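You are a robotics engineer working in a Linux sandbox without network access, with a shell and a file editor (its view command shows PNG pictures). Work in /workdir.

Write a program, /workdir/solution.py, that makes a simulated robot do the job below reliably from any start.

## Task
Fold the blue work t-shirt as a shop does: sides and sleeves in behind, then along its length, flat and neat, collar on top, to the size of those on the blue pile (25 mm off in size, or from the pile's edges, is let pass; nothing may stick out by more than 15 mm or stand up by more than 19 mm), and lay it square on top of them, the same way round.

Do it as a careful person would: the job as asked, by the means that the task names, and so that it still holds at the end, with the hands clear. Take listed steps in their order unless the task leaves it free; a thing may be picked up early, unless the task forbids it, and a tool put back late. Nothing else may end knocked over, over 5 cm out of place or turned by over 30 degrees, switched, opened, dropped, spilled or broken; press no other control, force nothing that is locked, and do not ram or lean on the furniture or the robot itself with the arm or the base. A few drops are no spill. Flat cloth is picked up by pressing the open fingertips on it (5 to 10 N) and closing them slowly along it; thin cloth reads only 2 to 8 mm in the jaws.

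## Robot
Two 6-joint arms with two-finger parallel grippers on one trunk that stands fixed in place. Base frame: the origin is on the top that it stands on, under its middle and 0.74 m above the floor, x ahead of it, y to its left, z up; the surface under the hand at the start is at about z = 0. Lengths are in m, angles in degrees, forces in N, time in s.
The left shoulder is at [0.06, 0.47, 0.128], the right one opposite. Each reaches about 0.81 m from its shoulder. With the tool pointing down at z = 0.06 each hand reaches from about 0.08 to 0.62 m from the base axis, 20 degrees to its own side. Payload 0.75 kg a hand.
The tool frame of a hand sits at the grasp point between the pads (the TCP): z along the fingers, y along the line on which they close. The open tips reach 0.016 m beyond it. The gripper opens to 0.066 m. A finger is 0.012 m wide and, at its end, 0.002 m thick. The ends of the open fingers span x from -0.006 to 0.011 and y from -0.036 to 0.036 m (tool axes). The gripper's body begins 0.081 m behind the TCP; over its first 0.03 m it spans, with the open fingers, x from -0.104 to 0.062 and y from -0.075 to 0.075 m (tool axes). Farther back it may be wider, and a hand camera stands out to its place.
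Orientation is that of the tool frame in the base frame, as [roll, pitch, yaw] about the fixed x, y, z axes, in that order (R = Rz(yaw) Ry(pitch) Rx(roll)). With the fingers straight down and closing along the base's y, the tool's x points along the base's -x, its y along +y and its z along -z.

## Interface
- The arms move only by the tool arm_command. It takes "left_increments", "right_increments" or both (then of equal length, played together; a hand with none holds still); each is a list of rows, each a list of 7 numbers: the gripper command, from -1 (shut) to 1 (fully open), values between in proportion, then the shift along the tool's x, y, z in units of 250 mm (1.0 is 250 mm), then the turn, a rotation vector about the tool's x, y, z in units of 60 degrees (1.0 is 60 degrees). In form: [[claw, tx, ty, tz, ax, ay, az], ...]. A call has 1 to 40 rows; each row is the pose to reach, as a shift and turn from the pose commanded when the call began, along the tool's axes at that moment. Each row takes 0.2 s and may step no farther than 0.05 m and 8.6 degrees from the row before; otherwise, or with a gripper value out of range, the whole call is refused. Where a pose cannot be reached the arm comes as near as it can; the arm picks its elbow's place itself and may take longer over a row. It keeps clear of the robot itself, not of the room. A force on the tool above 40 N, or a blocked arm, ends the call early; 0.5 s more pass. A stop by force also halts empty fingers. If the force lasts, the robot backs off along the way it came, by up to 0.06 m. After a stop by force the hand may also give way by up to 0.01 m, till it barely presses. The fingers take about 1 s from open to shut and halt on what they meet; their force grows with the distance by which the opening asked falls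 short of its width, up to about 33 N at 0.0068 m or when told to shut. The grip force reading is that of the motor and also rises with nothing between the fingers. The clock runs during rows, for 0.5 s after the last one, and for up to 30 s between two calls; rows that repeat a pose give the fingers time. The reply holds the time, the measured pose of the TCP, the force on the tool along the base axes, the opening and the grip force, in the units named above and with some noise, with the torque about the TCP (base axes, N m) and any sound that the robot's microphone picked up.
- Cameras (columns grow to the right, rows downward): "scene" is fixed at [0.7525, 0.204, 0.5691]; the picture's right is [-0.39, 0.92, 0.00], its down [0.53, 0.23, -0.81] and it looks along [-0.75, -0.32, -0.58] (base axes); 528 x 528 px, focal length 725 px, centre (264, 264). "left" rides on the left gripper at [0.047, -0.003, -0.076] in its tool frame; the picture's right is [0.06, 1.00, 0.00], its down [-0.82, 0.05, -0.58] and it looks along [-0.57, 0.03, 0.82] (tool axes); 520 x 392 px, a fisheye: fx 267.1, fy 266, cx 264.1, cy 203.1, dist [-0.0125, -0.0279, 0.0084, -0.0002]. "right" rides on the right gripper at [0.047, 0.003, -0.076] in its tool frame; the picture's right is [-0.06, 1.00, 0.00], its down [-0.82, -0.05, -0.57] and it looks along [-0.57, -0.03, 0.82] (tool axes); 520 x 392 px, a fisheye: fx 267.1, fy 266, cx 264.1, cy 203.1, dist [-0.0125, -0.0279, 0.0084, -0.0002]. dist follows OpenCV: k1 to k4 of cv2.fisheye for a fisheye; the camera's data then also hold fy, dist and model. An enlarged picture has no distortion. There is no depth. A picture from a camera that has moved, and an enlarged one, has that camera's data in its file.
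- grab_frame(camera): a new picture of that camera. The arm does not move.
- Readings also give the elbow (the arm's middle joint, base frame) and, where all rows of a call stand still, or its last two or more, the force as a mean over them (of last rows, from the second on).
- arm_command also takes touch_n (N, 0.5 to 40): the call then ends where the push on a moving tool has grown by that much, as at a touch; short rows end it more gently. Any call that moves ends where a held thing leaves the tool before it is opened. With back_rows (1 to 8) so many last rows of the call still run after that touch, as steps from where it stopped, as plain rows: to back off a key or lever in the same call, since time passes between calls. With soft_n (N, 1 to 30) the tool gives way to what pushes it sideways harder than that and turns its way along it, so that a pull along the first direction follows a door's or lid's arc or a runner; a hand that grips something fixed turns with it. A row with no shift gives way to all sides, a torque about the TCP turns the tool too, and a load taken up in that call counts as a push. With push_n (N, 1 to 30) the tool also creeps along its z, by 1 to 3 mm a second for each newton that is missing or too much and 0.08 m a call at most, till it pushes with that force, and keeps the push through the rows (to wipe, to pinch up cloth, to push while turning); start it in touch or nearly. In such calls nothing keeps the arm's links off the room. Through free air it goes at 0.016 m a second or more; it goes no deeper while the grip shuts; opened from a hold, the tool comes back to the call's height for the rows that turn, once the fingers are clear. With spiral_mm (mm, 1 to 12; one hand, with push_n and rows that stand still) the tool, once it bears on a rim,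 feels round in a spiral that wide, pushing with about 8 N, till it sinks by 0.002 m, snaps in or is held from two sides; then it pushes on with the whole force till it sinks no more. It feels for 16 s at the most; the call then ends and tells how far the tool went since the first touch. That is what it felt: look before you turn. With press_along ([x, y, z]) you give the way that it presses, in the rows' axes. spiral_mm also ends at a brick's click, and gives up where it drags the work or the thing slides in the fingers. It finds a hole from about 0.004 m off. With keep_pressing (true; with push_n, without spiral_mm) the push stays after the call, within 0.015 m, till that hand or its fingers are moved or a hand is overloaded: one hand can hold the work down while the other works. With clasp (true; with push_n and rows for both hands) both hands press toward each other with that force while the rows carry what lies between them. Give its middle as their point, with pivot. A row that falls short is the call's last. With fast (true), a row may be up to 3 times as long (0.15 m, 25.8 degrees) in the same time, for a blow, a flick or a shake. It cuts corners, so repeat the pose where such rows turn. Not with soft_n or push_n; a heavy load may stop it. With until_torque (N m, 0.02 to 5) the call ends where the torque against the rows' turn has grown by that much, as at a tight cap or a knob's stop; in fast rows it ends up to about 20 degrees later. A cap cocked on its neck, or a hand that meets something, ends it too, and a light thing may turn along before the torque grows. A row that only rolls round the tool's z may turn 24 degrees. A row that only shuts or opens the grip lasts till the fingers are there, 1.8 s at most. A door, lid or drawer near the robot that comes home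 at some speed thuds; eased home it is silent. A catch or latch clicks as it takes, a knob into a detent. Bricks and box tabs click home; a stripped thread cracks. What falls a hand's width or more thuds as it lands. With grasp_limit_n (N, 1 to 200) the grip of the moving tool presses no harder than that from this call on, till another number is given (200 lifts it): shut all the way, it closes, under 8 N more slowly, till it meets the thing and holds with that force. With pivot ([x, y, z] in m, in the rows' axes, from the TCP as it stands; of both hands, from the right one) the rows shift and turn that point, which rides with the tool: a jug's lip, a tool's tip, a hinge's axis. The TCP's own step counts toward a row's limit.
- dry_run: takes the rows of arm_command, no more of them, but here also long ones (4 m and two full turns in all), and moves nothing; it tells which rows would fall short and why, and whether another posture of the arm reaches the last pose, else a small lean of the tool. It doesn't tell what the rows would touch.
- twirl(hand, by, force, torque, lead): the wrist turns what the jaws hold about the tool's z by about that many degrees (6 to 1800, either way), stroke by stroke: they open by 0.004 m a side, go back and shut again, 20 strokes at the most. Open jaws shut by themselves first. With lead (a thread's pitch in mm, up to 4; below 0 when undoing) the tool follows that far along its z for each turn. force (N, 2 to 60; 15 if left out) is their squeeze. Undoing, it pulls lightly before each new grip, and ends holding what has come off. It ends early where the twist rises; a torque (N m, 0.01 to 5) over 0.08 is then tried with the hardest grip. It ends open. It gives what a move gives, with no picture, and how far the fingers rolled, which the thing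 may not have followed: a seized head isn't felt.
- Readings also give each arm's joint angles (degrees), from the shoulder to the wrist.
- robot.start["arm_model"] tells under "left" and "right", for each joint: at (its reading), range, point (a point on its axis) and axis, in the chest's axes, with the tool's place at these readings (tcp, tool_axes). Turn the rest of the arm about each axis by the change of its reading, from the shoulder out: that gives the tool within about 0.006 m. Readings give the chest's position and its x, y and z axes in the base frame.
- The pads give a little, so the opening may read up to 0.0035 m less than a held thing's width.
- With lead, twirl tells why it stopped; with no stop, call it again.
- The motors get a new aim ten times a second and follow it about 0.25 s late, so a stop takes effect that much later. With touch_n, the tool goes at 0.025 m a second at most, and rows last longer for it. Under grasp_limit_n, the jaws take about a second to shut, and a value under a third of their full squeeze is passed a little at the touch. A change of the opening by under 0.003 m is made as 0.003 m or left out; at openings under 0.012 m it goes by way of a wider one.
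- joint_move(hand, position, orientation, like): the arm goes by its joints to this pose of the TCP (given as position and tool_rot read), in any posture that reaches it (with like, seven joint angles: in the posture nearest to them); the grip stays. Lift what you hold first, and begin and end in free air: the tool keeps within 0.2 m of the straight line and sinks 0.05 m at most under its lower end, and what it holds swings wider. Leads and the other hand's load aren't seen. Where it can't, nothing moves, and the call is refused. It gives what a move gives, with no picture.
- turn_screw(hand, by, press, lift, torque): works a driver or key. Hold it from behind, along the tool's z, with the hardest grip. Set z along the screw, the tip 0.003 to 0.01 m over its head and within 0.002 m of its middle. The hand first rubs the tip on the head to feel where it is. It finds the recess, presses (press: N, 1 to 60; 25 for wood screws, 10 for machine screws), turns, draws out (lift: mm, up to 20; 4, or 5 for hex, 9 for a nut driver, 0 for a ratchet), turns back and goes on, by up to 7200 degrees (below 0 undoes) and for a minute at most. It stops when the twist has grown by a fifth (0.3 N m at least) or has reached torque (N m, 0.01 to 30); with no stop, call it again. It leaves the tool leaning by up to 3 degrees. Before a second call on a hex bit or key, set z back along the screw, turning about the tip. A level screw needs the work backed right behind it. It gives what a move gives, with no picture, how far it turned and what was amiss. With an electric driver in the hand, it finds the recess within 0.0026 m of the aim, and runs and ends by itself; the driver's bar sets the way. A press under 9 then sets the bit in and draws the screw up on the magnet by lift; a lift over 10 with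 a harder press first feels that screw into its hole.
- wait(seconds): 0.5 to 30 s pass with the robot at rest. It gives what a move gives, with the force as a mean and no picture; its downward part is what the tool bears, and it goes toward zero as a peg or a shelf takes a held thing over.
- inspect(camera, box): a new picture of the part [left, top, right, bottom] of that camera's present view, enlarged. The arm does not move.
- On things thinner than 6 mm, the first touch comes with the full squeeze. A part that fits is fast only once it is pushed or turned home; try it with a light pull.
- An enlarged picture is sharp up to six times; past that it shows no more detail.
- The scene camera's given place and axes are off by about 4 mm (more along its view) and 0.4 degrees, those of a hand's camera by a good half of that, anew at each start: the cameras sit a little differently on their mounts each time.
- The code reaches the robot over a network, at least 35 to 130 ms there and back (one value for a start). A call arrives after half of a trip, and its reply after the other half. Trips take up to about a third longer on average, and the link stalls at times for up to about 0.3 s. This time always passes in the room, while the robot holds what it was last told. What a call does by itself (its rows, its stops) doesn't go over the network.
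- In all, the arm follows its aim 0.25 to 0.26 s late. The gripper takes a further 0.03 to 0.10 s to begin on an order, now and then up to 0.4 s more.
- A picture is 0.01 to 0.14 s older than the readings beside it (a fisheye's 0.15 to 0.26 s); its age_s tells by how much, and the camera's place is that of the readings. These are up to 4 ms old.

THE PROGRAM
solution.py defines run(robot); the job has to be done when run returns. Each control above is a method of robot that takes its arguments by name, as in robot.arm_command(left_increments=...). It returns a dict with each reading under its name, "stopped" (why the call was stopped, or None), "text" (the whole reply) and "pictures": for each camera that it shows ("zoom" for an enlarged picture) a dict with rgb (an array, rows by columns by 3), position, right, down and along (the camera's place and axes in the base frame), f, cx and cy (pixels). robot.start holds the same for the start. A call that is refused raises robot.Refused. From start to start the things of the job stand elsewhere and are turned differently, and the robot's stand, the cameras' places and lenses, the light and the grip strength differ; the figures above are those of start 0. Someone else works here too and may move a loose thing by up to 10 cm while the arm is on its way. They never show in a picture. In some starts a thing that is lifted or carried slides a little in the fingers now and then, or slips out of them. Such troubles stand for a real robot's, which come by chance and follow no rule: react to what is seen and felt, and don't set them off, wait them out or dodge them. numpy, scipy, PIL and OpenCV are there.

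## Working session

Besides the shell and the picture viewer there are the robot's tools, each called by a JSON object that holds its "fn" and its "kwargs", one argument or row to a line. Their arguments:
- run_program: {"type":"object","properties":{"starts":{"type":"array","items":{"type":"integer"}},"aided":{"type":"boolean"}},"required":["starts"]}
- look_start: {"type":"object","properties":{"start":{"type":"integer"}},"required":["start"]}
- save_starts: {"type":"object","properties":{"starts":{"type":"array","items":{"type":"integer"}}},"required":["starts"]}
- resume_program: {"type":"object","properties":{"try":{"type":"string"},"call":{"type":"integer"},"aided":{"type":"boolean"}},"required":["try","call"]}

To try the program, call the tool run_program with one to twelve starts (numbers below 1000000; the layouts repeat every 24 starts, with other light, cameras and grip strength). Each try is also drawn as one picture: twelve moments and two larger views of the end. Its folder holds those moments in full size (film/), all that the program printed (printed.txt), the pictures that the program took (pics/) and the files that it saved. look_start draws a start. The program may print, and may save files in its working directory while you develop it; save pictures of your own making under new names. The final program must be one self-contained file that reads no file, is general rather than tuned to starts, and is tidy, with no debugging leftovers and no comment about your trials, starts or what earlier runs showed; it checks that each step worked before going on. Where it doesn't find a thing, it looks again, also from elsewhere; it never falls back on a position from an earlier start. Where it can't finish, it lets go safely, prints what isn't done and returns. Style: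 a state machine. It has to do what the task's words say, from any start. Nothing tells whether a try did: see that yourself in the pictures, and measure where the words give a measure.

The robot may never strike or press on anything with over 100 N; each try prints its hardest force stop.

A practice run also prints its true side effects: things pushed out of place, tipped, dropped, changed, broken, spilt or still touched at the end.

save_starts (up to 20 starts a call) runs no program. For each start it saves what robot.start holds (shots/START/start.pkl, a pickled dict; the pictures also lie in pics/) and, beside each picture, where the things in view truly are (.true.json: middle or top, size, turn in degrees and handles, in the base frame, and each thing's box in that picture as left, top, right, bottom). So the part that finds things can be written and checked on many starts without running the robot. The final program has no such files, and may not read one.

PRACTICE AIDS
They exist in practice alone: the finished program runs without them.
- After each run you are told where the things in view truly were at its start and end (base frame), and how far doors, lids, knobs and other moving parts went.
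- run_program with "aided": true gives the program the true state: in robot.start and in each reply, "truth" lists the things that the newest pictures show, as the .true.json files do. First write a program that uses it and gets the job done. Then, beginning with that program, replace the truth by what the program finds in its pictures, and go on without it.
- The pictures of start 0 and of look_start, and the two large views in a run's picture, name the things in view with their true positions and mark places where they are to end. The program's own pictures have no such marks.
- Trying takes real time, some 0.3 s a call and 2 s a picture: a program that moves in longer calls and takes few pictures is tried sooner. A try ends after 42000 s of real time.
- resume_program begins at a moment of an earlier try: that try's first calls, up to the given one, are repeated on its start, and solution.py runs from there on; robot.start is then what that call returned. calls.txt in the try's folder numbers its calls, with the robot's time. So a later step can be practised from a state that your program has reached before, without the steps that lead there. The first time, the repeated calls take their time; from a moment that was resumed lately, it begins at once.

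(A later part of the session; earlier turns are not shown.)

```bash
cd /workdir && cat dev/core.py
```

```text
import cv2
import numpy as np
from scipy.ndimage import gaussian_filter1d, maximum_filter1d
from scipy.optimize import least_squares
from scipy.spatial.transform import Rotation

LEFT, RIGHT = "left", "right"
HANDS = (LEFT, RIGHT)
BLUE = 0.185
OPEN = 0.066
TOLERANCE = 0.025

# The work t-shirt, lying flat.
NECK_WIDTH, HEM_WIDTH = 0.158, 0.455
NECK_TO_CORNER, SHOULDER_TO_CORNER, SHOULDER_TO_HEM = 0.69, 0.605, 0.66
STRIP_WIDTH, FOLDED_WIDTH = 0.266, 0.286  # with its sides folded in; it spreads as it is laid on the pile
PILE_HEIGHT, SHIRT_TOP = 0.039, 0.053
ON_TABLE, ON_PILE, ON_SHIRT = 0.004, 0.028, 0.047


# ---------------------------------------------------------------- geometry

def rot_y(degrees):
    c, s = np.cos(np.radians(degrees)), np.sin(np.radians(degrees))
    return np.array([[c, 0, s], [0, 1, 0], [-s, 0, c]])


def rot_z(degrees):
    c, s = np.cos(np.radians(degrees)), np.sin(np.radians(degrees))
    return np.array([[c, -s, 0], [s, c, 0], [0, 0, 1]])


def heading(vector):
    return np.degrees(np.arctan2(vector[1], vector[0]))


def direction(degrees):
    return np.array([np.cos(np.radians(degrees)), np.sin(np.radians(degrees))])


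def wrap(degrees):
    return (degrees + 180) % 360 - 180


def norm(vector):
    return float(np.linalg.norm(vector))


def unit(vector):
    return np.asarray(vector, float) / norm(vector)


def at(xy, z):
    return np.array([xy[0], xy[1], z], float)


def lean(tilt, toward):
    """The turn that makes downward fingers point a little toward a heading."""
    return rot_z(toward) @ rot_y(-tilt) @ rot_z(-toward)


def tool(yaw, tilt=0.0, toward=0.0):
    """Fingers down, camera facing `yaw`, then leaned."""
    return lean(tilt, toward) @ rot_z(yaw) @ np.diag([-1.0, 1.0, -1.0])


def tip_offset(axes):
    """From the TCP to the point between the finger tips that touches a level surface first."""
    corners = np.array([[-0.005, 0, 0.016], [0.006, 0, 0.016]]) @ axes.T
    weights = np.exp(-(corners[:, 2] - corners[:, 2].min()) / 0.001)
    return weights @ corners / weights.sum()


class Arm:
    """Kinematics of one arm, with the errors of its joint readings and of its camera's mount and colours."""

    UPPER, FORE, HAND, SAG = np.hypot(0.3, 0.06), 0.3, 0.2, 0.012
    CRANK = np.degrees(np.arctan2(0.06, 0.3))
    LOWEST = np.array([-175, -60, CRANK + 10, -175, 12, -175])
    HIGHEST = np.array([175, 70, 178, 175, 126, 175])

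    def __init__(self, name, start):
        self.name = name
        self.sign = 1 if name == RIGHT else -1
        self.shoulder = np.add(start["chest position"], start["arm_model"][name]["point"][1])
        self.offsets = np.zeros(6)
        self.mount = np.zeros(6)
        self.cast = -0.05

    def joints(self, reading):
        return np.array(reading[self.name + "_joint angles"])[[0, 1, 3, 4, 5, 6]]

    def forward(self, q):
        base = rot_z(self.sign * q[0])
        fore = base @ rot_y(q[1] + q[2])
        axes = fore @ rot_z(self.sign * q[3]) @ rot_y(q[4]) @ rot_z(self.sign * q[5])
        elbow = self.shoulder + (base @ rot_y(q[1] + self.CRANK))[:, 2] * self.UPPER
        return elbow + fore[:, 2] * self.FORE + axes[:, 2] * self.HAND, axes

    def inverse(self, place, axes):
        """Joint angles for a pose; the arm is stretched toward one that is out of reach."""
        wrist = place - axes[:, 2] * self.HAND - self.shoulder
        cosine = (wrist @ wrist - self.UPPER ** 2 - self.FORE ** 2) / (2 * self.UPPER * self.FORE)
        bend = np.arccos(np.clip(cosine, -1, 1))
        pitch = np.degrees(np.arctan2(norm(wrist[:2]), wrist[2])
                           - np.arctan2(self.FORE * np.sin(bend), self.UPPER + self.FORE * np.cos(bend)))
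        rest = (rot_z(heading(wrist)) @ rot_y(pitch + np.degrees(bend))).T @ axes
        return np.array([self.sign * heading(wrist), pitch - self.CRANK, np.degrees(bend) + self.CRANK,
                         self.sign * heading(rest[:, 2]), np.degrees(np.arccos(np.clip(rest[2, 2], -1, 1))),
                         self.sign * heading([-rest[2, 0], rest[2, 1]])])

    def overreach(self, place, axes):
        """How far the wrist, which is aimed high to make up for its sag, lies beyond the arm's length."""
        return norm(place - axes[:, 2] * self.HAND + [0, 0, self.SAG] - self.shoulder) - self.UPPER - self.FORE

    def room(self, place, axes):
        """Degrees left to the nearest joint limit; below zero the pose is out of reach."""
        q = self.inverse(place, axes) - self.offsets
        return min((q - self.LOWEST).min(), (self.HIGHEST - q).min()) - 1000 * max(self.overreach(place, axes), 0)

    def elbow_out(self, tip, axes):
        """How far the elbow stands out sideways beyond the shoulder."""
        q = np.radians(self.inverse(tip - tip_offset(axes), axes)[:2] + [0, self.CRANK])
        return -self.UPPER * np.sin(q[0]) * np.sin(q[1])

    def motor_pose(self, place, axes):
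        """The pose that the motors read when the tool truly has the given one."""
        return self.forward(self.inverse(place, axes) - self.offsets)

    def within_reach(self, place, axes):
        """The pose, leaned away from the shoulder where the arm is too short for it."""
        for _ in range(40):
            if self.overreach(place, axes) < -0.002:
                break
            axes = Rotation.from_rotvec(0.02 * np.cross(axes[:, 2], unit(place - self.shoulder))).as_matrix() @ axes
        return place, axes

    def corrected(self, q, place, axes):
        """The true pose of something that rides on the tool and is read at the given pose."""
        read_place, read_axes = self.forward(q)
        true_place, true_axes = self.forward(q + self.offsets)
        turn = true_axes @ read_axes.T
        return true_place + turn @ (place - read_place), turn @ axes

    def radius(self, xy):
        return norm(np.asarray(xy)[:2] - self.shoulder[:2])

    def azimuth(self, xy):
        return heading(np.asarray(xy)[:2] - self.shoulder[:2])

    def first_in_reach(self, tip, options, spare):
        """The tips' place and the first of the tool's axes that get there with room to spare in the joints."""
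        tip = np.array(tip, float)
        return tip, max(options, key=lambda axes: min(self.room(tip - tip_offset(axes), axes), spare))

    def leaning_out(self, tip, axes):
        """The tips' place and the given tool, leaned outward as far as it takes to get there."""
        return self.first_in_reach(tip, [lean(tilt, self.azimuth(tip)) @ axes for tilt in range(0, 61, 2)], 6)

    def reaching(self, tip, yaw=None, toward=None, least=0, spare=20):
        """The tips' place and the most upright tool that gets there."""
        outward = self.azimuth(tip)
        most = int(np.interp(tip[2], (0.0, 0.15), (48, 90)))
        return self.first_in_reach(tip, [
            tool(outward if yaw is None else yaw, tilt, outward if toward is None else toward)
            for tilt in range(least, most + 1, 2)], spare)


# ------------------------------------------------------------------ vision

class Grid:
    """A raster over the table: rows run along x, columns along y."""

    def __init__(self, x_range, y_range, cell):
        self.origin, self.cell = np.array([x_range[0], y_range[0]]), cell
        self.xy = np.stack(np.meshgrid(np.arange(*x_range, cell), np.arange(*y_range, cell), indexing="ij"), -1)

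    def to_world(self, pixels):
        return self.origin + np.asarray(pixels, float)[..., ::-1] * self.cell

    def sample(self, image, xy):
        index = np.rint((np.asarray(xy) - self.origin) / self.cell).astype(int)
        index = np.clip(index, 0, np.array(image.shape[:2]) - 1)
        return image[index[..., 0], index[..., 1]]


def disc(radius):
    return cv2.getStructuringElement(cv2.MORPH_ELLIPSE, (2 * radius + 1, 2 * radius + 1))


def grow(mask, radius):
    return cv2.dilate(mask.astype(np.uint8), disc(radius)) > 0


def shrink(mask, radius):
    return cv2.erode(mask.astype(np.uint8), disc(radius)) > 0


class View:
    """A picture of a hand camera, placed by the calibrated arm."""

    FIELD = 262

    def __init__(self, arm, picture, reading):
        self.arm, self.q = arm, arm.joints(reading)
        self.rgb = np.asarray(picture["rgb"])
        self.read_place = np.array(picture["position"], float)
        self.read_axes = np.array([picture["right"], picture["down"], picture["along"]], float).T
        self.focal = np.array([picture["f"], picture["fy"]])
        self.centre = np.array([picture["cx"], picture["cy"]]) - 0.5
        self.dist = np.array(picture["dist"])
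        self.clear = self._clear_of_fingers(reading[arm.name + "_gripper_width"])

    def _clear_of_fingers(self, opening):
        rows, columns = np.mgrid[:self.rgb.shape[0], :self.rgb.shape[1]]
        u, v = columns - self.centre[0], rows - self.centre[1]
        side = np.abs(u - (0.06 * v + 2) * self.arm.sign * 0.5)
        tip = 1250 * opening
        fingers = (side > tip - 16 + 0.15 * (v + 55)) & (v > -66 + 0.3 * np.clip(side - tip, 0, 130))
        return (np.hypot(u, v) < self.FIELD) & ~fingers

    def pose(self):
        mount = self.arm.mount
        return self.arm.corrected(self.q, self.read_place + self.read_axes @ mount[3:],
                                  self.read_axes @ Rotation.from_rotvec(mount[:3]).as_matrix())

    def _spread(self, angle):
        return np.polyval(np.r_[self.dist[::-1], 1], angle ** 2)

    def project(self, xy, z):
        place, axes = self.pose()
        seen = (xy - place[:2]) @ axes[:2] + (z - place[2]) * axes[2]
        across = np.hypot(seen[..., 0], seen[..., 1]) + 1e-9
        angle = np.minimum(np.arctan2(across, seen[..., 2]), 1.3)
        return self.centre + self.focal * seen[..., :2] * (angle * self._spread(angle) / across)[..., None]

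    def rays(self, pixels):
        """Unit rays in the camera's own axes."""
        flat = (pixels - self.centre) / self.focal
        radius = angle = np.linalg.norm(flat, axis=-1) + 1e-9
        for _ in range(8):
            angle = radius / self._spread(angle)
        return np.column_stack([flat * (np.sin(angle) / radius)[:, None], np.cos(angle)])

    def from_above(self, grid, z):
        """The picture laid onto the plane at height z, and where it is valid."""
        pixels = self.project(grid.xy, z).astype(np.float32)
        valid = cv2.remap(self.clear.astype(np.uint8), pixels, None, cv2.INTER_NEAREST) > 0
        return cv2.remap(self.rgb, pixels, None, cv2.INTER_LINEAR), valid


def blueness(rgb):
    rgb = rgb.astype(np.float32)
    return (rgb[..., 2] - rgb[..., 0]) / (rgb[..., 2] + rgb[..., 0] + 20)


def balance_colours(views):
    """Takes each camera's colour cast from the light table top."""
    for arm in {view.arm for view in views}:
        pixels = np.concatenate([view.rgb[view.clear][::7] for view in views if view.arm is arm])
        light = pixels.max(-1)
        arm.cast = float(np.median(blueness(pixels[(light > 0.8 * np.percentile(light, 85)) & (light < 252)])))


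class Chart:
    """What several views show on the plane at height z, each weighted by its sharpness there."""

    GRID = Grid((0.04, 0.68), (-0.88, 0.88), 0.002)

    def __init__(self, views, z, grid=GRID):
        self.grid = grid
        cloth, bare, dark = (np.zeros(grid.xy.shape[:2]) for _ in range(3))
        for view in views:
            rgb, valid = view.from_above(grid, z)
            place = view.pose()[0]
            height = place[2] - z
            weight = valid * height / (((grid.xy - place[:2]) ** 2).sum(-1) + height ** 2) ** 1.5
            blue = blueness(rgb) - view.arm.cast > BLUE
            lit = rgb.max(-1) > 0.4 * np.percentile(view.rgb.max(-1)[view.clear], 85)
            cloth += weight * blue
            bare += weight * (lit & ~blue)
            dark += weight * ~(lit | blue)
        self.share = cloth / (cloth + bare + 1e-9)
        self.seen = cloth + bare > 0.5
        self.dark = dark > cloth + bare

    def cloth(self, agreement=0.7):
        return grow(shrink(shrink(grow(self.seen & (self.share > agreement), 3), 3), 2), 2)


class Calibration:
    """Finds the arms' joint errors from features that several views of the table share."""

    GRID = Grid((-0.08, 0.64), (-0.8, 0.8), 0.0015)
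    PLANE = 0.015
    SPREAD = np.tile(np.r_[1.5, 0.5, 0.5, 3, 3, 3, [0.004] * 3, [0.002] * 3], 2)

    def __init__(self, arms, views):
        self.arms, self.views = arms, views

    def solve(self):
        """Sets the errors in the arms; returns the fewest good matches that an arm has."""
        errors = np.concatenate([np.r_[arm.offsets, arm.mount] for arm in self.arms]) / self.SPREAD
        for gate, scales in ((0.12, (0.02, 0.005, 0.002)), (0.02, (0.002, 0.001))):
            self._match(gate)
            if len(self.bare) < 20:
                return 0
            for scale in scales:
                errors = least_squares(self._residuals, errors, args=(scale,), max_nfev=12).x
            self._apply(errors)
        good = np.abs(self._misses()[0]) < 0.002
        owner = np.array([view.arm.name for view in self.views])[self.pairs]
        return min(int((good & (owner == arm.name).any(1)).sum()) for arm in self.arms)

    def _apply(self, errors):
        for arm, own in zip(self.arms, (errors * self.SPREAD).reshape(2, 12)):
            arm.offsets, arm.mount = own[:6], own[6:]

    def _features(self, view):
        rgb, valid = view.from_above(self.GRID, self.PLANE)
        grey = np.log(cv2.cvtColor(rgb, cv2.COLOR_RGB2GRAY).astype(np.float32) + 12) * valid
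        mean = cv2.blur(grey, (61, 61)) / (cv2.blur(valid.astype(np.float32), (61, 61)) + 1e-3)
        image = (128 + 127 * np.tanh(3 * (grey - mean) * valid)).astype(np.uint8)
        sift = cv2.SIFT_create(2500, contrastThreshold=0.006)
        found = {point.pt: point for point in sift.detect(image, shrink(valid, 6).astype(np.uint8))
                 if point.size > 3}
        for point in found.values():
            point.angle = 0
        points, descriptors = sift.compute(image, list(found.values()))
        if not points:
            return None
        xy = self.GRID.to_world([point.pt for point in points])
        bare = self.GRID.sample(~grow(valid & (blueness(rgb) - view.arm.cast > BLUE), 16), xy)
        return xy, view.rays(view.project(xy, self.PLANE)), descriptors, bare

    def _match(self, gate):
        features = [self._features(view) for view in self.views]
        usable = [i for i, found in enumerate(features) if found is not None]
        pairs, rays, bare = [], [], []
        for i, j in ((i, j) for i in usable for j in usable if j < i):
            (xy_a, rays_a, text_a, bare_a), (xy_b, rays_b, text_b, bare_b) = features[i], features[j]
            cost = (text_a ** 2).sum(1)[:, None] + (text_b ** 2).sum(1) - 2 * text_a @ text_b.T
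            cost[np.hypot(xy_a[:, :1] - xy_b[:, 0], xy_a[:, 1:] - xy_b[:, 1]) > gate] = 1e6
            a, b = np.arange(len(cost)), cost.argmin(1)
            best, mutual = cost[a, b], cost.argmin(0)[b] == a
            cost[a, b] = 1e6
            keep = mutual & (best < 0.64 * cost.min(1)) & (best < 230 ** 2)
            a, b = a[keep], b[keep]
            if gate > 0.05 and len(a) >= 10:
                keep = cv2.estimateAffine2D(xy_a[a] * 1000, xy_b[b] * 1000, ransacReprojThreshold=10)[1]
                a, b = a[keep.ravel() > 0], b[keep.ravel() > 0]
            if len(a) >= 10:
                pairs += [(i, j)] * len(a)
                rays += zip(rays_a[a], rays_b[b])
                bare += list(bare_a[a] & bare_b[b])
        self.pairs, self.rays, self.bare = np.array(pairs), np.array(rays), np.array(bare)

    def _misses(self):
        """By what angle each pair of rays misses, and how far off the table's plane they meet."""
        places, axes = (np.array(part)[self.pairs] for part in zip(*(view.pose() for view in self.views)))
        rays = np.einsum("nkij,nkj->nki", axes, self.rays)
        lengths = -places[..., 2] / rays[..., 2]
        base = places[:, 1] - places[:, 0]
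        normal = np.cross(base, rays[:, 0] + rays[:, 1])
        normal /= np.linalg.norm(normal, axis=1, keepdims=True) + 1e-9
        apart = (places + rays * lengths[..., None])[..., :2]
        along = np.cross(normal, [0, 0, 1])[:, :2]
        return (((rays[:, 0] - rays[:, 1]) * normal).sum(1),
                ((apart[:, 0] - apart[:, 1]) * along).sum(1) * (-rays[..., 2] / lengths).min(1) * self.bare)

    def _residuals(self, errors, scale):
        self._apply(errors)
        misses = np.concatenate(self._misses()) / scale
        return np.r_[0.4 * np.sign(misses) * np.sqrt(np.log1p(misses ** 2)), errors]
```

```bash
cd /workdir && head -30 solution.py && mkdir -p dev/old066 && cp dev/core.py dev/find.py dev/motion.py dev/job.py dev/old066/ && cp solution.py dev/best066.py
```

```text
import cv2
import numpy as np
from scipy.ndimage import gaussian_filter1d, maximum_filter1d
from scipy.optimize import least_squares
from scipy.spatial.transform import Rotation

LEFT, RIGHT = "left", "right"
HANDS = (LEFT, RIGHT)
BLUE = 0.185
OPEN = 0.066
TOLERANCE = 0.025

# The work t-shirt, lying flat.
NECK_WIDTH, HEM_WIDTH = 0.158, 0.455
NECK_TO_CORNER, SHOULDER_TO_CORNER, SHOULDER_TO_HEM = 0.69, 0.605, 0.66
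STRIP_WIDTH, FOLDED_WIDTH = 0.266, 0.286  # with its sides folded in; it spreads as it is laid on the pile
PILE_HEIGHT, SHIRT_TOP = 0.039, 0.053
ON_TABLE, ON_PILE, ON_SHIRT = 0.004, 0.028, 0.047


# ---------------------------------------------------------------- geometry

def rot_y(degrees):
    c, s = np.cos(np.radians(degrees)), np.sin(np.radians(degrees))
    return np.array([[c, 0, s], [0, 1, 0], [-s, 0, c]])


def rot_z(degrees):
    c, s = np.cos(np.radians(degrees)), np.sin(np.radians(degrees))
    return np.array([[c, -s, 0], [s, c, 0], [0, 0, 1]])
```

{"fn": "run_program", "kwargs": {
  "starts": [888,889,890,891,892,893,894,895,896,897,898,899]
}}

```text
start 888: the program ran to its end; ended at 317 s after 185 calls; force stops 0; side effects: none; picture: runs/066_start888/film.png
truly, at the start (base frame, m): blue work t-shirt middle [0.36, -0.041, 0.021], its own corners (two of the hem, then the upper outer ends) [[0.582, 0.14, 0.012], [0.514, -0.009, 0.002], [0.292, -0.217, 0.008], [0.379, 0.031, 0.035]], the middle of its top edge [0.323, -0.238, 0.002], 23% lying open; folded blue work t-shirt middle [0.388, 0.42, 0.029], turned 89.0 degrees; folded blue work t-shirt middle [0.372, 0.419, 0.009], turned 86.0 degrees
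truly, at the end (base frame, m): blue work t-shirt middle [0.407, 0.429, 0.051], its own corners (two of the hem, then the upper outer ends) [[0.254, 0.398, 0.048], [0.262, 0.46, 0.047], [0.341, 0.449, 0.052], [0.321, 0.382, 0.055]], the middle of its top edge [0.236, 0.436, 0.041], 27% lying open; folded blue work t-shirt middle [0.393, 0.429, 0.029], turned 88.0 degrees; folded blue work t-shirt middle [0.377, 0.433, 0.009], turned 87.0 degrees
The shirt measures 364 x 278 mm; its edges lie up to 6 mm and its print 7 mm from the pile's.
Done.

start 889: the program ran to its end; ended at 349 s after 203 calls; force stops 0; side effects: none; picture: runs/066_start889/film.png
truly, at the start (base frame, m): blue work t-shirt middle [0.394, -0.159, 0.021], its own corners (two of the hem, then the upper outer ends) [[0.595, 0.046, 0.012], [0.543, -0.11, 0.002], [0.345, -0.341, 0.008], [0.405, -0.085, 0.035]], the middle of its top edge [0.379, -0.359, 0.002], 23% lying open
truly, at the end (base frame, m): blue work t-shirt middle [0.393, 0.465, 0.051], its own corners (two of the hem, then the upper outer ends) [[0.263, 0.399, 0.05], [0.248, 0.492, 0.046], [0.312, 0.425, 0.044], [0.311, 0.485, 0.052]], the middle of its top edge [0.219, 0.472, 0.041], 28% lying open; folded blue work t-shirt middle [0.386, 0.457, 0.029], turned 93.0 degrees; folded blue work t-shirt middle [0.37, 0.453, 0.009], turned 92.0 degrees
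The shirt measures 364 x 288 mm; its edges lie up to 8 mm and its print 13 mm from the pile's.
Done.

start 890: the program ran to its end; ended at 288 s after 175 calls; force stops 0; side effects: none; picture: runs/066_start890/film.png
truly, at the start (base frame, m): blue work t-shirt middle [0.35, -0.206, 0.021], its own corners (two of the hem, then the upper outer ends) [[0.51, 0.032, 0.012], [0.488, -0.131, 0.002], [0.335, -0.394, 0.008], [0.347, -0.131, 0.035]], the middle of its top edge [0.371, -0.405, 0.002], 23% lying open; folded blue work t-shirt middle [0.347, 0.246, 0.029], turned 102.0 degrees; folded blue work t-shirt middle [0.334, 0.234, 0.009], turned 100.0 degrees
truly, at the end (base frame, m): blue work t-shirt middle [0.358, 0.263, 0.052], its own corners (two of the hem, then the upper outer ends) [[0.211, 0.208, 0.049], [0.211, 0.298, 0.044], [0.274, 0.28, 0.054], [0.258, 0.243, 0.054]], the middle of its top edge [0.182, 0.265, 0.041], 28% lying open; folded blue work t-shirt middle [0.347, 0.258, 0.029], turned 95.0 degrees; folded blue work t-shirt middle [0.335, 0.256, 0.009], turned 93.0 degrees
The shirt measures 367 x 296 mm; its edges lie up to 12 mm and its print 7 mm from the pile's.
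Done.

start 891: the program ran to its end; ended at 306 s after 173 calls; force stops 0; side effects: none; picture: runs/066_start891/film.png
truly, at the start (base frame, m): blue work t-shirt middle [0.333, -0.264, 0.021], its own corners (two of the hem, then the upper outer ends) [[0.562, -0.092, 0.012], [0.488, -0.238, 0.002], [0.258, -0.437, 0.008], [0.354, -0.193, 0.035]], the middle of its top edge [0.288, -0.46, 0.002], 23% lying open; folded blue work t-shirt middle [0.358, 0.295, 0.029], turned 103.0 degrees; folded blue work t-shirt middle [0.345, 0.283, 0.009], turned 100.0 degrees
truly, at the end (base frame, m): blue work t-shirt middle [0.379, 0.308, 0.05], its own corners (two of the hem, then the upper outer ends) [[0.238, 0.239, 0.055], [0.231, 0.366, 0.044], [0.297, 0.318, 0.044], [0.29, 0.299, 0.054]], the middle of its top edge [0.2, 0.302, 0.041], 29% lying open; folded blue work t-shirt middle [0.366, 0.299, 0.029], turned 92.0 degrees; folded blue work t-shirt middle [0.353, 0.299, 0.009], turned 91.0 degrees
The shirt measures 369 x 301 mm; its edges lie up to 14 mm and its print 7 mm from the pile's.
Done.

start 892: the program ran to its end; ended at 334 s after 186 calls; force stops 0; side effects: none; picture: runs/066_start892/film.png
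truly, at the start (base frame, m): blue work t-shirt middle [0.377, 0.007, 0.021], its own corners (two of the hem, then the upper outer ends) [[0.539, 0.243, 0.012], [0.516, 0.081, 0.002], [0.361, -0.181, 0.008], [0.374, 0.081, 0.035]], the middle of its top edge [0.396, -0.193, 0.002], 23% lying open
truly, at the end (base frame, m): blue work t-shirt middle [0.393, 0.563, 0.05], its own corners (two of the hem, then the upper outer ends) [[0.254, 0.48, 0.044], [0.254, 0.596, 0.046], [0.322, 0.56, 0.044], [0.296, 0.526, 0.044]], the middle of its top edge [0.209, 0.577, 0.041], 29% lying open; folded blue work t-shirt middle [0.382, 0.566, 0.029], turned 90.0 degrees; folded blue work t-shirt middle [0.366, 0.566, 0.009], turned 89.0 degrees
The shirt measures 374 x 297 mm; its edges lie up to 5 mm and its print 14 mm from the pile's.
Done.

start 893: the program ran to its end; ended at 316 s after 191 calls; force stops 0; side effects: none; picture: runs/066_start893/film.png
truly, at the start (base frame, m): blue work t-shirt middle [0.324, -0.014, 0.021], its own corners (two of the hem, then the upper outer ends) [[0.427, 0.254, 0.012], [0.442, 0.091, 0.002], [0.353, -0.2, 0.008], [0.305, 0.058, 0.035]], the middle of its top edge [0.39, -0.203, 0.002], 23% lying open; folded blue work t-shirt middle [0.376, 0.601, 0.029], turned 97.0 degrees; folded blue work t-shirt middle [0.361, 0.587, 0.009], turned 94.0 degrees
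truly, at the end (base frame, m): blue work t-shirt middle [0.383, 0.604, 0.05], its own corners (two of the hem, then the upper outer ends) [[0.258, 0.53, 0.045], [0.249, 0.632, 0.045], [0.276, 0.589, 0.043], [0.289, 0.647, 0.053]], the middle of its top edge [0.196, 0.596, 0.041], 28% lying open; folded blue work t-shirt middle [0.371, 0.601, 0.029], turned 91.0 degrees; folded blue work t-shirt middle [0.355, 0.601, 0.009], turned 90.0 degrees
The shirt measures 381 x 288 mm; its edges lie up to 6 mm and its print 18 mm from the pile's.
Done.

start 894: the program ran to its end; ended at 339 s after 201 calls; force stops 0; side effects: none; picture: runs/066_start894/film.png
truly, at the start (base frame, m): blue work t-shirt middle [0.307, -0.012, 0.021], its own corners (two of the hem, then the upper outer ends) [[0.547, 0.145, 0.012], [0.464, 0.004, 0.002], [0.221, -0.179, 0.008], [0.333, 0.058, 0.035]], the middle of its top edge [0.249, -0.204, 0.002], 23% lying open; folded blue work t-shirt middle [0.371, 0.451, 0.029], turned 98.0 degrees; folded blue work t-shirt middle [0.357, 0.436, 0.009], turned 96.0 degrees
truly, at the end (base frame, m): blue work t-shirt middle [0.385, 0.464, 0.049], its own corners (two of the hem, then the upper outer ends) [[0.226, 0.392, 0.046], [0.225, 0.506, 0.046], [0.309, 0.492, 0.048], [0.301, 0.446, 0.044]], the middle of its top edge [0.211, 0.471, 0.041], 27% lying open; folded blue work t-shirt middle [0.374, 0.461, 0.029], turned 91.0 degrees; folded blue work t-shirt middle [0.361, 0.459, 0.009], turned 92.0 degrees
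The shirt measures 364 x 292 mm; its edges lie up to 9 mm and its print 9 mm from the pile's.
Done.

start 895: the program ran to its end; ended at 365 s after 218 calls; force stops 0; side effects: none; picture: runs/066_start895/film.png
truly, at the start (base frame, m): blue work t-shirt middle [0.324, -0.201, 0.021], its own corners (two of the hem, then the upper outer ends) [[0.496, 0.028, 0.012], [0.466, -0.133, 0.002], [0.3, -0.389, 0.008], [0.325, -0.127, 0.035]], the middle of its top edge [0.335, -0.402, 0.002], 23% lying open; folded blue work t-shirt middle [0.292, 0.234, 0.029], turned 81.0 degrees; folded blue work t-shirt middle [0.276, 0.234, 0.009], turned 79.0 degrees
truly, at the end (base frame, m): blue work t-shirt middle [0.32, 0.248, 0.05], its own corners (two of the hem, then the upper outer ends) [[0.177, 0.144, 0.046], [0.158, 0.275, 0.046], [0.233, 0.243, 0.044], [0.231, 0.242, 0.055]], the middle of its top edge [0.153, 0.231, 0.041], 28% lying open; folded blue work t-shirt middle [0.308, 0.242, 0.029], turned 97.0 degrees; folded blue work t-shirt middle [0.298, 0.236, 0.009], turned 95.0 degrees
The shirt measures 368 x 302 mm; its edges lie up to 17 mm and its print 7 mm from the pile's.
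Done.

start 896: the program ran to its end; ended at 323 s after 184 calls; force stops 0; side effects: none; picture: runs/066_start896/film.png
truly, at the start (base frame, m): blue work t-shirt middle [0.356, -0.064, 0.021], its own corners (two of the hem, then the upper outer ends) [[0.577, 0.119, 0.012], [0.51, -0.031, 0.002], [0.29, -0.241, 0.008], [0.374, 0.008, 0.035]], the middle of its top edge [0.321, -0.262, 0.002], 23% lying open; folded blue work t-shirt middle [0.407, 0.389, 0.029], turned 87.0 degrees; folded blue work t-shirt middle [0.391, 0.389, 0.009], turned 85.0 degrees
truly, at the end (base frame, m): blue work t-shirt middle [0.431, 0.403, 0.051], its own corners (two of the hem, then the upper outer ends) [[0.283, 0.367, 0.045], [0.3, 0.442, 0.045], [0.345, 0.413, 0.049], [0.342, 0.418, 0.056]], the middle of its top edge [0.254, 0.425, 0.041], 28% lying open; folded blue work t-shirt middle [0.42, 0.4, 0.029], turned 86.0 degrees; folded blue work t-shirt middle [0.404, 0.406, 0.009], turned 84.0 degrees
The shirt measures 371 x 291 mm; its edges lie up to 8 mm and its print 10 mm from the pile's.
Done.

start 897: the program ran to its end; ended at 354 s after 208 calls; force stops 0; side effects: none; picture: runs/066_start897/film.png
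truly, at the start (base frame, m): blue work t-shirt middle [0.347, 0.067, 0.021], its own corners (two of the hem, then the upper outer ends) [[0.515, 0.299, 0.012], [0.488, 0.137, 0.002], [0.326, -0.121, 0.008], [0.347, 0.141, 0.035]], the middle of its top edge [0.361, -0.133, 0.002], 23% lying open; folded blue work t-shirt middle [0.376, 0.541, 0.029], turned 92.0 degrees; folded blue work t-shirt middle [0.36, 0.535, 0.009], turned 90.0 degrees
truly, at the end (base frame, m): blue work t-shirt middle [0.406, 0.531, 0.051], its own corners (two of the hem, then the upper outer ends) [[0.254, 0.436, 0.045], [0.26, 0.545, 0.043], [0.314, 0.547, 0.055], [0.321, 0.513, 0.061]], the middle of its top edge [0.233, 0.537, 0.041], 28% lying open; folded blue work t-shirt middle [0.387, 0.531, 0.029], turned 90.0 degrees; folded blue work t-shirt middle [0.37, 0.525, 0.009], turned 90.0 degrees
The shirt measures 374 x 296 mm; its edges lie up to 11 mm and its print 12 mm from the pile's.
Done.

start 898: the program ran to its end; ended at 314 s after 186 calls; force stops 0; side effects: none; picture: runs/066_start898/film.png
truly, at the start (base frame, m): blue work t-shirt middle [0.288, 0.009, 0.021], its own corners (two of the hem, then the upper outer ends) [[0.459, 0.239, 0.012], [0.43, 0.078, 0.002], [0.264, -0.178, 0.008], [0.289, 0.084, 0.035]], the middle of its top edge [0.3, -0.191, 0.002], 23% lying open; folded blue work t-shirt middle [0.379, 0.45, 0.029], turned 91.0 degrees; folded blue work t-shirt middle [0.362, 0.444, 0.009], turned 89.0 degrees
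truly, at the end (base frame, m): blue work t-shirt middle [0.385, 0.465, 0.05], its own corners (two of the hem, then the upper outer ends) [[0.243, 0.379, 0.047], [0.246, 0.491, 0.046], [0.284, 0.44, 0.044], [0.302, 0.496, 0.054]], the middle of its top edge [0.207, 0.479, 0.041], 28% lying open; folded blue work t-shirt middle [0.377, 0.461, 0.029], turned 91.0 degrees; folded blue work t-shirt middle [0.361, 0.459, 0.009], turned 90.0 degrees
The shirt measures 372 x 292 mm; its edges lie up to 6 mm and its print 16 mm from the pile's.
Done.

start 899: the program ran to its end; ended at 347 s after 208 calls; force stops 0; side effects: none; picture: runs/066_start899/film.png
truly, at the start (base frame, m): blue work t-shirt middle [0.317, -0.177, 0.021], its own corners (two of the hem, then the upper outer ends) [[0.507, 0.038, 0.012], [0.463, -0.121, 0.002], [0.277, -0.361, 0.008], [0.323, -0.103, 0.035]], the middle of its top edge [0.311, -0.378, 0.002], 23% lying open; folded blue work t-shirt middle [0.368, 0.313, 0.029], turned 71.0 degrees; folded blue work t-shirt middle [0.354, 0.304, 0.009], turned 69.0 degrees
truly, at the end (base frame, m): blue work t-shirt middle [0.386, 0.327, 0.051], its own corners (two of the hem, then the upper outer ends) [[0.223, 0.272, 0.047], [0.242, 0.38, 0.047], [0.326, 0.318, 0.047], [0.291, 0.34, 0.054]], the middle of its top edge [0.216, 0.358, 0.041], 28% lying open; folded blue work t-shirt middle [0.372, 0.325, 0.029], turned 87.0 degrees; folded blue work t-shirt middle [0.353, 0.333, 0.009], turned 84.0 degrees
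The shirt measures 369 x 299 mm; its edges lie up to 11 mm and its print 11 mm from the pile's.
Done.
```

```bash
cd /workdir && cat dev/uf.py && python dev/un.py 066 2>&1 | tail -14; python dev/uf.py 066 | tail -14
```

```text
"""python dev/uf.py NNN [ortho|big|scene]: final state of unaided runs"""
import sys; sys.path.insert(0,'/workdir/dev')
from data import *
mode=sys.argv[2] if len(sys.argv)>2 else 'ortho'; ims=[];L=[]
def final_views(run):
    arms=arms_of(run); P=pics(run); G={}
    for p in P[20:]: G.setdefault(p['g'],[]).append(p)
    g=sorted(G); gaps={b:G[b][0]['n']-G[a][-1]['n'] for a,b in zip(g,g[1:])}; c=max(gaps,key=gaps.get)
    k=[b for b in gaps if b>c and gaps[b]>22]
    return [View(arms[p['cam']],p,p['read']) for p in G[k[0] if k else c]]
if __name__=='__main__':
  for run in runs(sys.argv[1]):
    if mode=='ortho':
        r=[.14,.62,-.1,.34]; w=450; res=(r[3]-r[2])/w
        ims.append(cam.grid(np.clip(fuse(final_views(run),Grid(r[:2],r[2:4],res),.05)*1.3,0,255).astype(np.uint8),r[:2],r[2:4],res,[]))
    elif mode=='scene':
        w=480; ims.append(cv2.imread(sorted(glob.glob(run+'/film/*.png'))[-1])[...,::-1].copy())
    L.append(name(run))
  sheet(ims,'/workdir/viz/s.png',4,w,L)
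898 689 [-0.3 -0.2 -0.1  0.9 -0.8 -0.6] [(1, 46, 2), (2, 63, 3), (3, 77, 4), (4, 96, 6), (5, 118, 6), (6, 158, 3), (7, 187, 3), (8, 203, 2), (9, 215, 2)]
899 669 [-0.1  0.4 -0.2  2.2  0.9 -3.3] [(1, 45, 1), (2, 57, 5), (3, 80, 5), (4, 94, 5), (5, 115, 5), (6, 154, 3), (7, 166, 3), (8, 195, 3), (9, 212, 5), (10, 227, 2), (11, 238, 2)]
888 {5: 'check', 4: 'turn', 3: 'up', 9: 'end'}
889 {7: 'check', 6: 'turn', 5: 'up', 11: 'end'}
890 {6: 'check', 5: 'turn', 4: 'up', 8: 'end'}
891 {6: 'check', 5: 'turn', 4: 'up', 8: 'end'}
892 {6: 'check', 5: 'turn', 4: 'up', 9: 'end'}
893 {6: 'check', 5: 'turn', 4: 'up', 9: 'end'}
894 {7: 'check', 6: 'turn', 5: 'up', 4: 'pleat', 10: 'end'}
895 {6: 'check', 5: 'turn', 4: 'up', 13: 'end'}
896 {5: 'check', 4: 'turn', 3: 'up', 9: 'end'}
897 {7: 'check', 6: 'turn', 5: 'up', 4: 'pleat', 11: 'end'}
898 {6: 'check', 5: 'turn', 4: 'up', 9: 'end'}
899 {6: 'check', 5: 'turn', 4: 'up', 3: 'pleat', 11: 'end'}
```

View /workdir/viz/s.png

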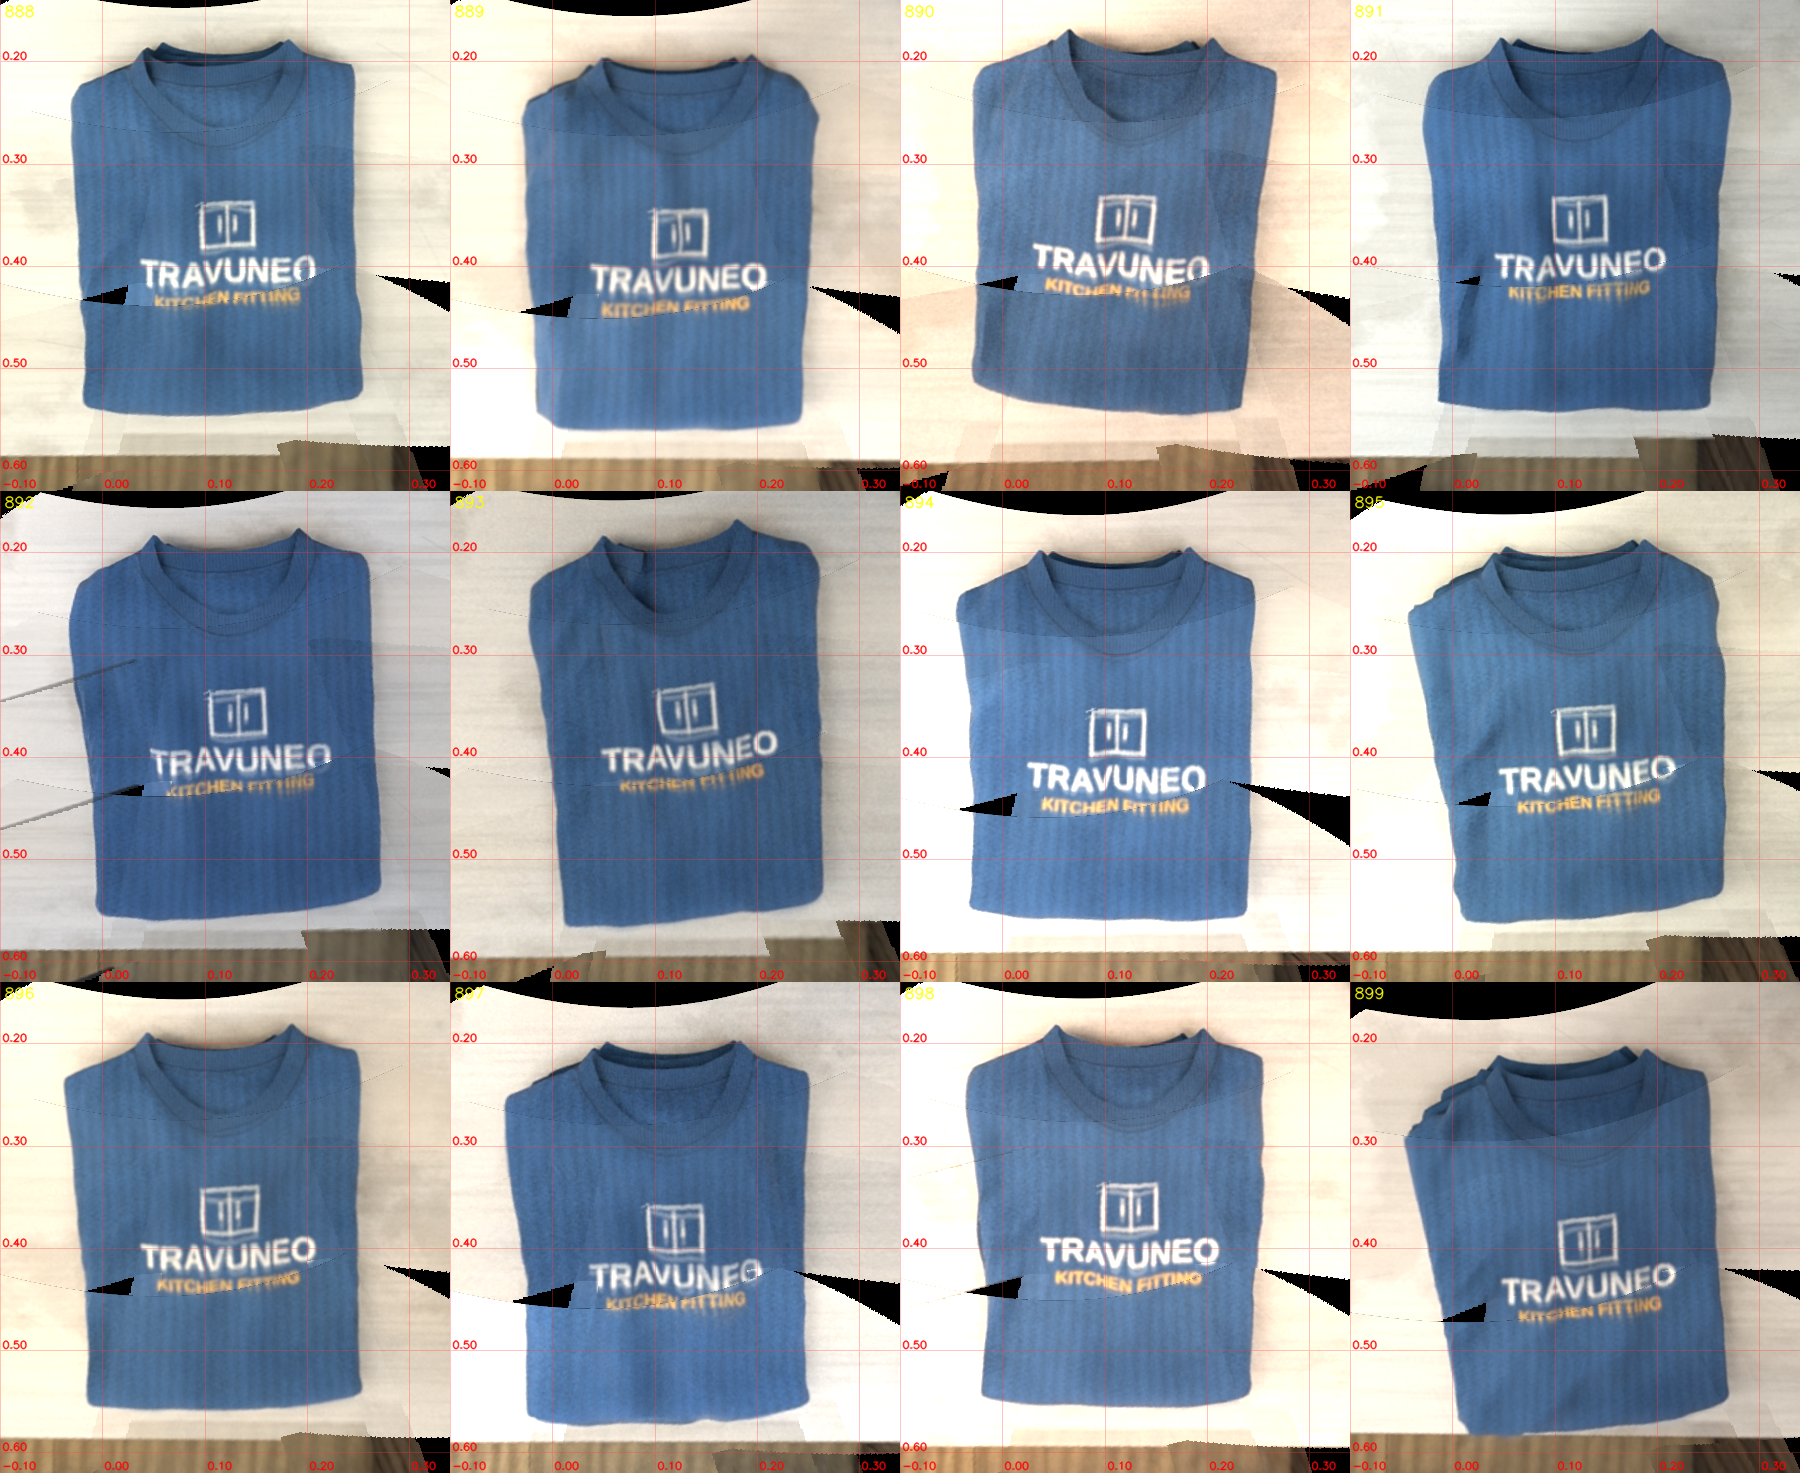

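```bash
cd /workdir; python dev/uf.py 066 scene >/dev/null; cat dev/height.py | head -40
```

```text
"""python dev/height.py runs tags cols [z0] : fused ortho + plane-sweep heights"""
import sys; sys.path.insert(0,'/workdir/dev')
from data import *
def heights(V,xr,yr,zs,res=.001,win=17):
    G=Grid(xr,yr,res); S=[]
    for z in zs:
        s=0;w=0;q=0;w2=0
        for v in V:
            a,m=v.from_above(G,z); g=np.log(a.astype(np.float32).sum(-1)+30); g=cv2.GaussianBlur(g,(0,0),1)-cv2.GaussianBlur(g,(0,0),5)
            g=g/np.sqrt(cv2.GaussianBlur(g*g,(0,0),7)+1e-5); p=v.pose()[0]; d=np.sqrt(((G.xy-p[:2])**2).sum(-1)+(p[2]-z)**2)
            k=(shrink(m,8)*((p[2]-z)/d)**4).astype(np.float32); s=s+k*g; w=w+k; q=q+(k*g)**2; w2=w2+k*k
        S.append(cv2.GaussianBlur(s*s-q,(0,0),win/3)/(cv2.GaussianBlur(w*w-w2,(0,0),win/3)+1e-4))
    S=np.array(S); return G,np.array(zs)[S.argmax(0)],S.max(0)
def picture(V,xr,yr,z0,T=None):
    G,Z,C=heights(V,xr,yr,np.arange(z0-.004,z0+.054,.002),win=27); M=shrink(grow(Chart(V,z0+.012,G).share>.5,15),19)
    im=cv2.applyColorMap(np.clip((Z-z0)/.05*255,0,255).astype(np.uint8),cv2.COLORMAP_TURBO)[...,::-1].copy(); im[~M|(C<.08)]//=4
    print('height pct',np.percentile(Z[M&(C>.15)]-z0,[5,25,50,75,95,99]),'conf',np.median(C[M]))
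    return np.hstack([cam.grid(np.clip(fuse(V,G,z0+.018)*1.3,0,255).astype(np.uint8),xr,yr,.001,T),cam.grid(im,xr,yr,.001)])
if __name__=='__main__':
    rows=[];L=[]
    for r in runs(sys.argv[1]):
        for tag in sys.argv[2].split(','):
            V,T=views(r,tag)
            if V: rows.append(picture(V,(.15,.59),(-.09,.33),float(sys.argv[4]) if len(sys.argv)>4 else .039,list(T.values()))); L.append(r.split('/')[-1]+' '+tag)
    sheet(rows,'/workdir/viz/s.png',int(sys.argv[3]),rows[0].shape[1],L)
```

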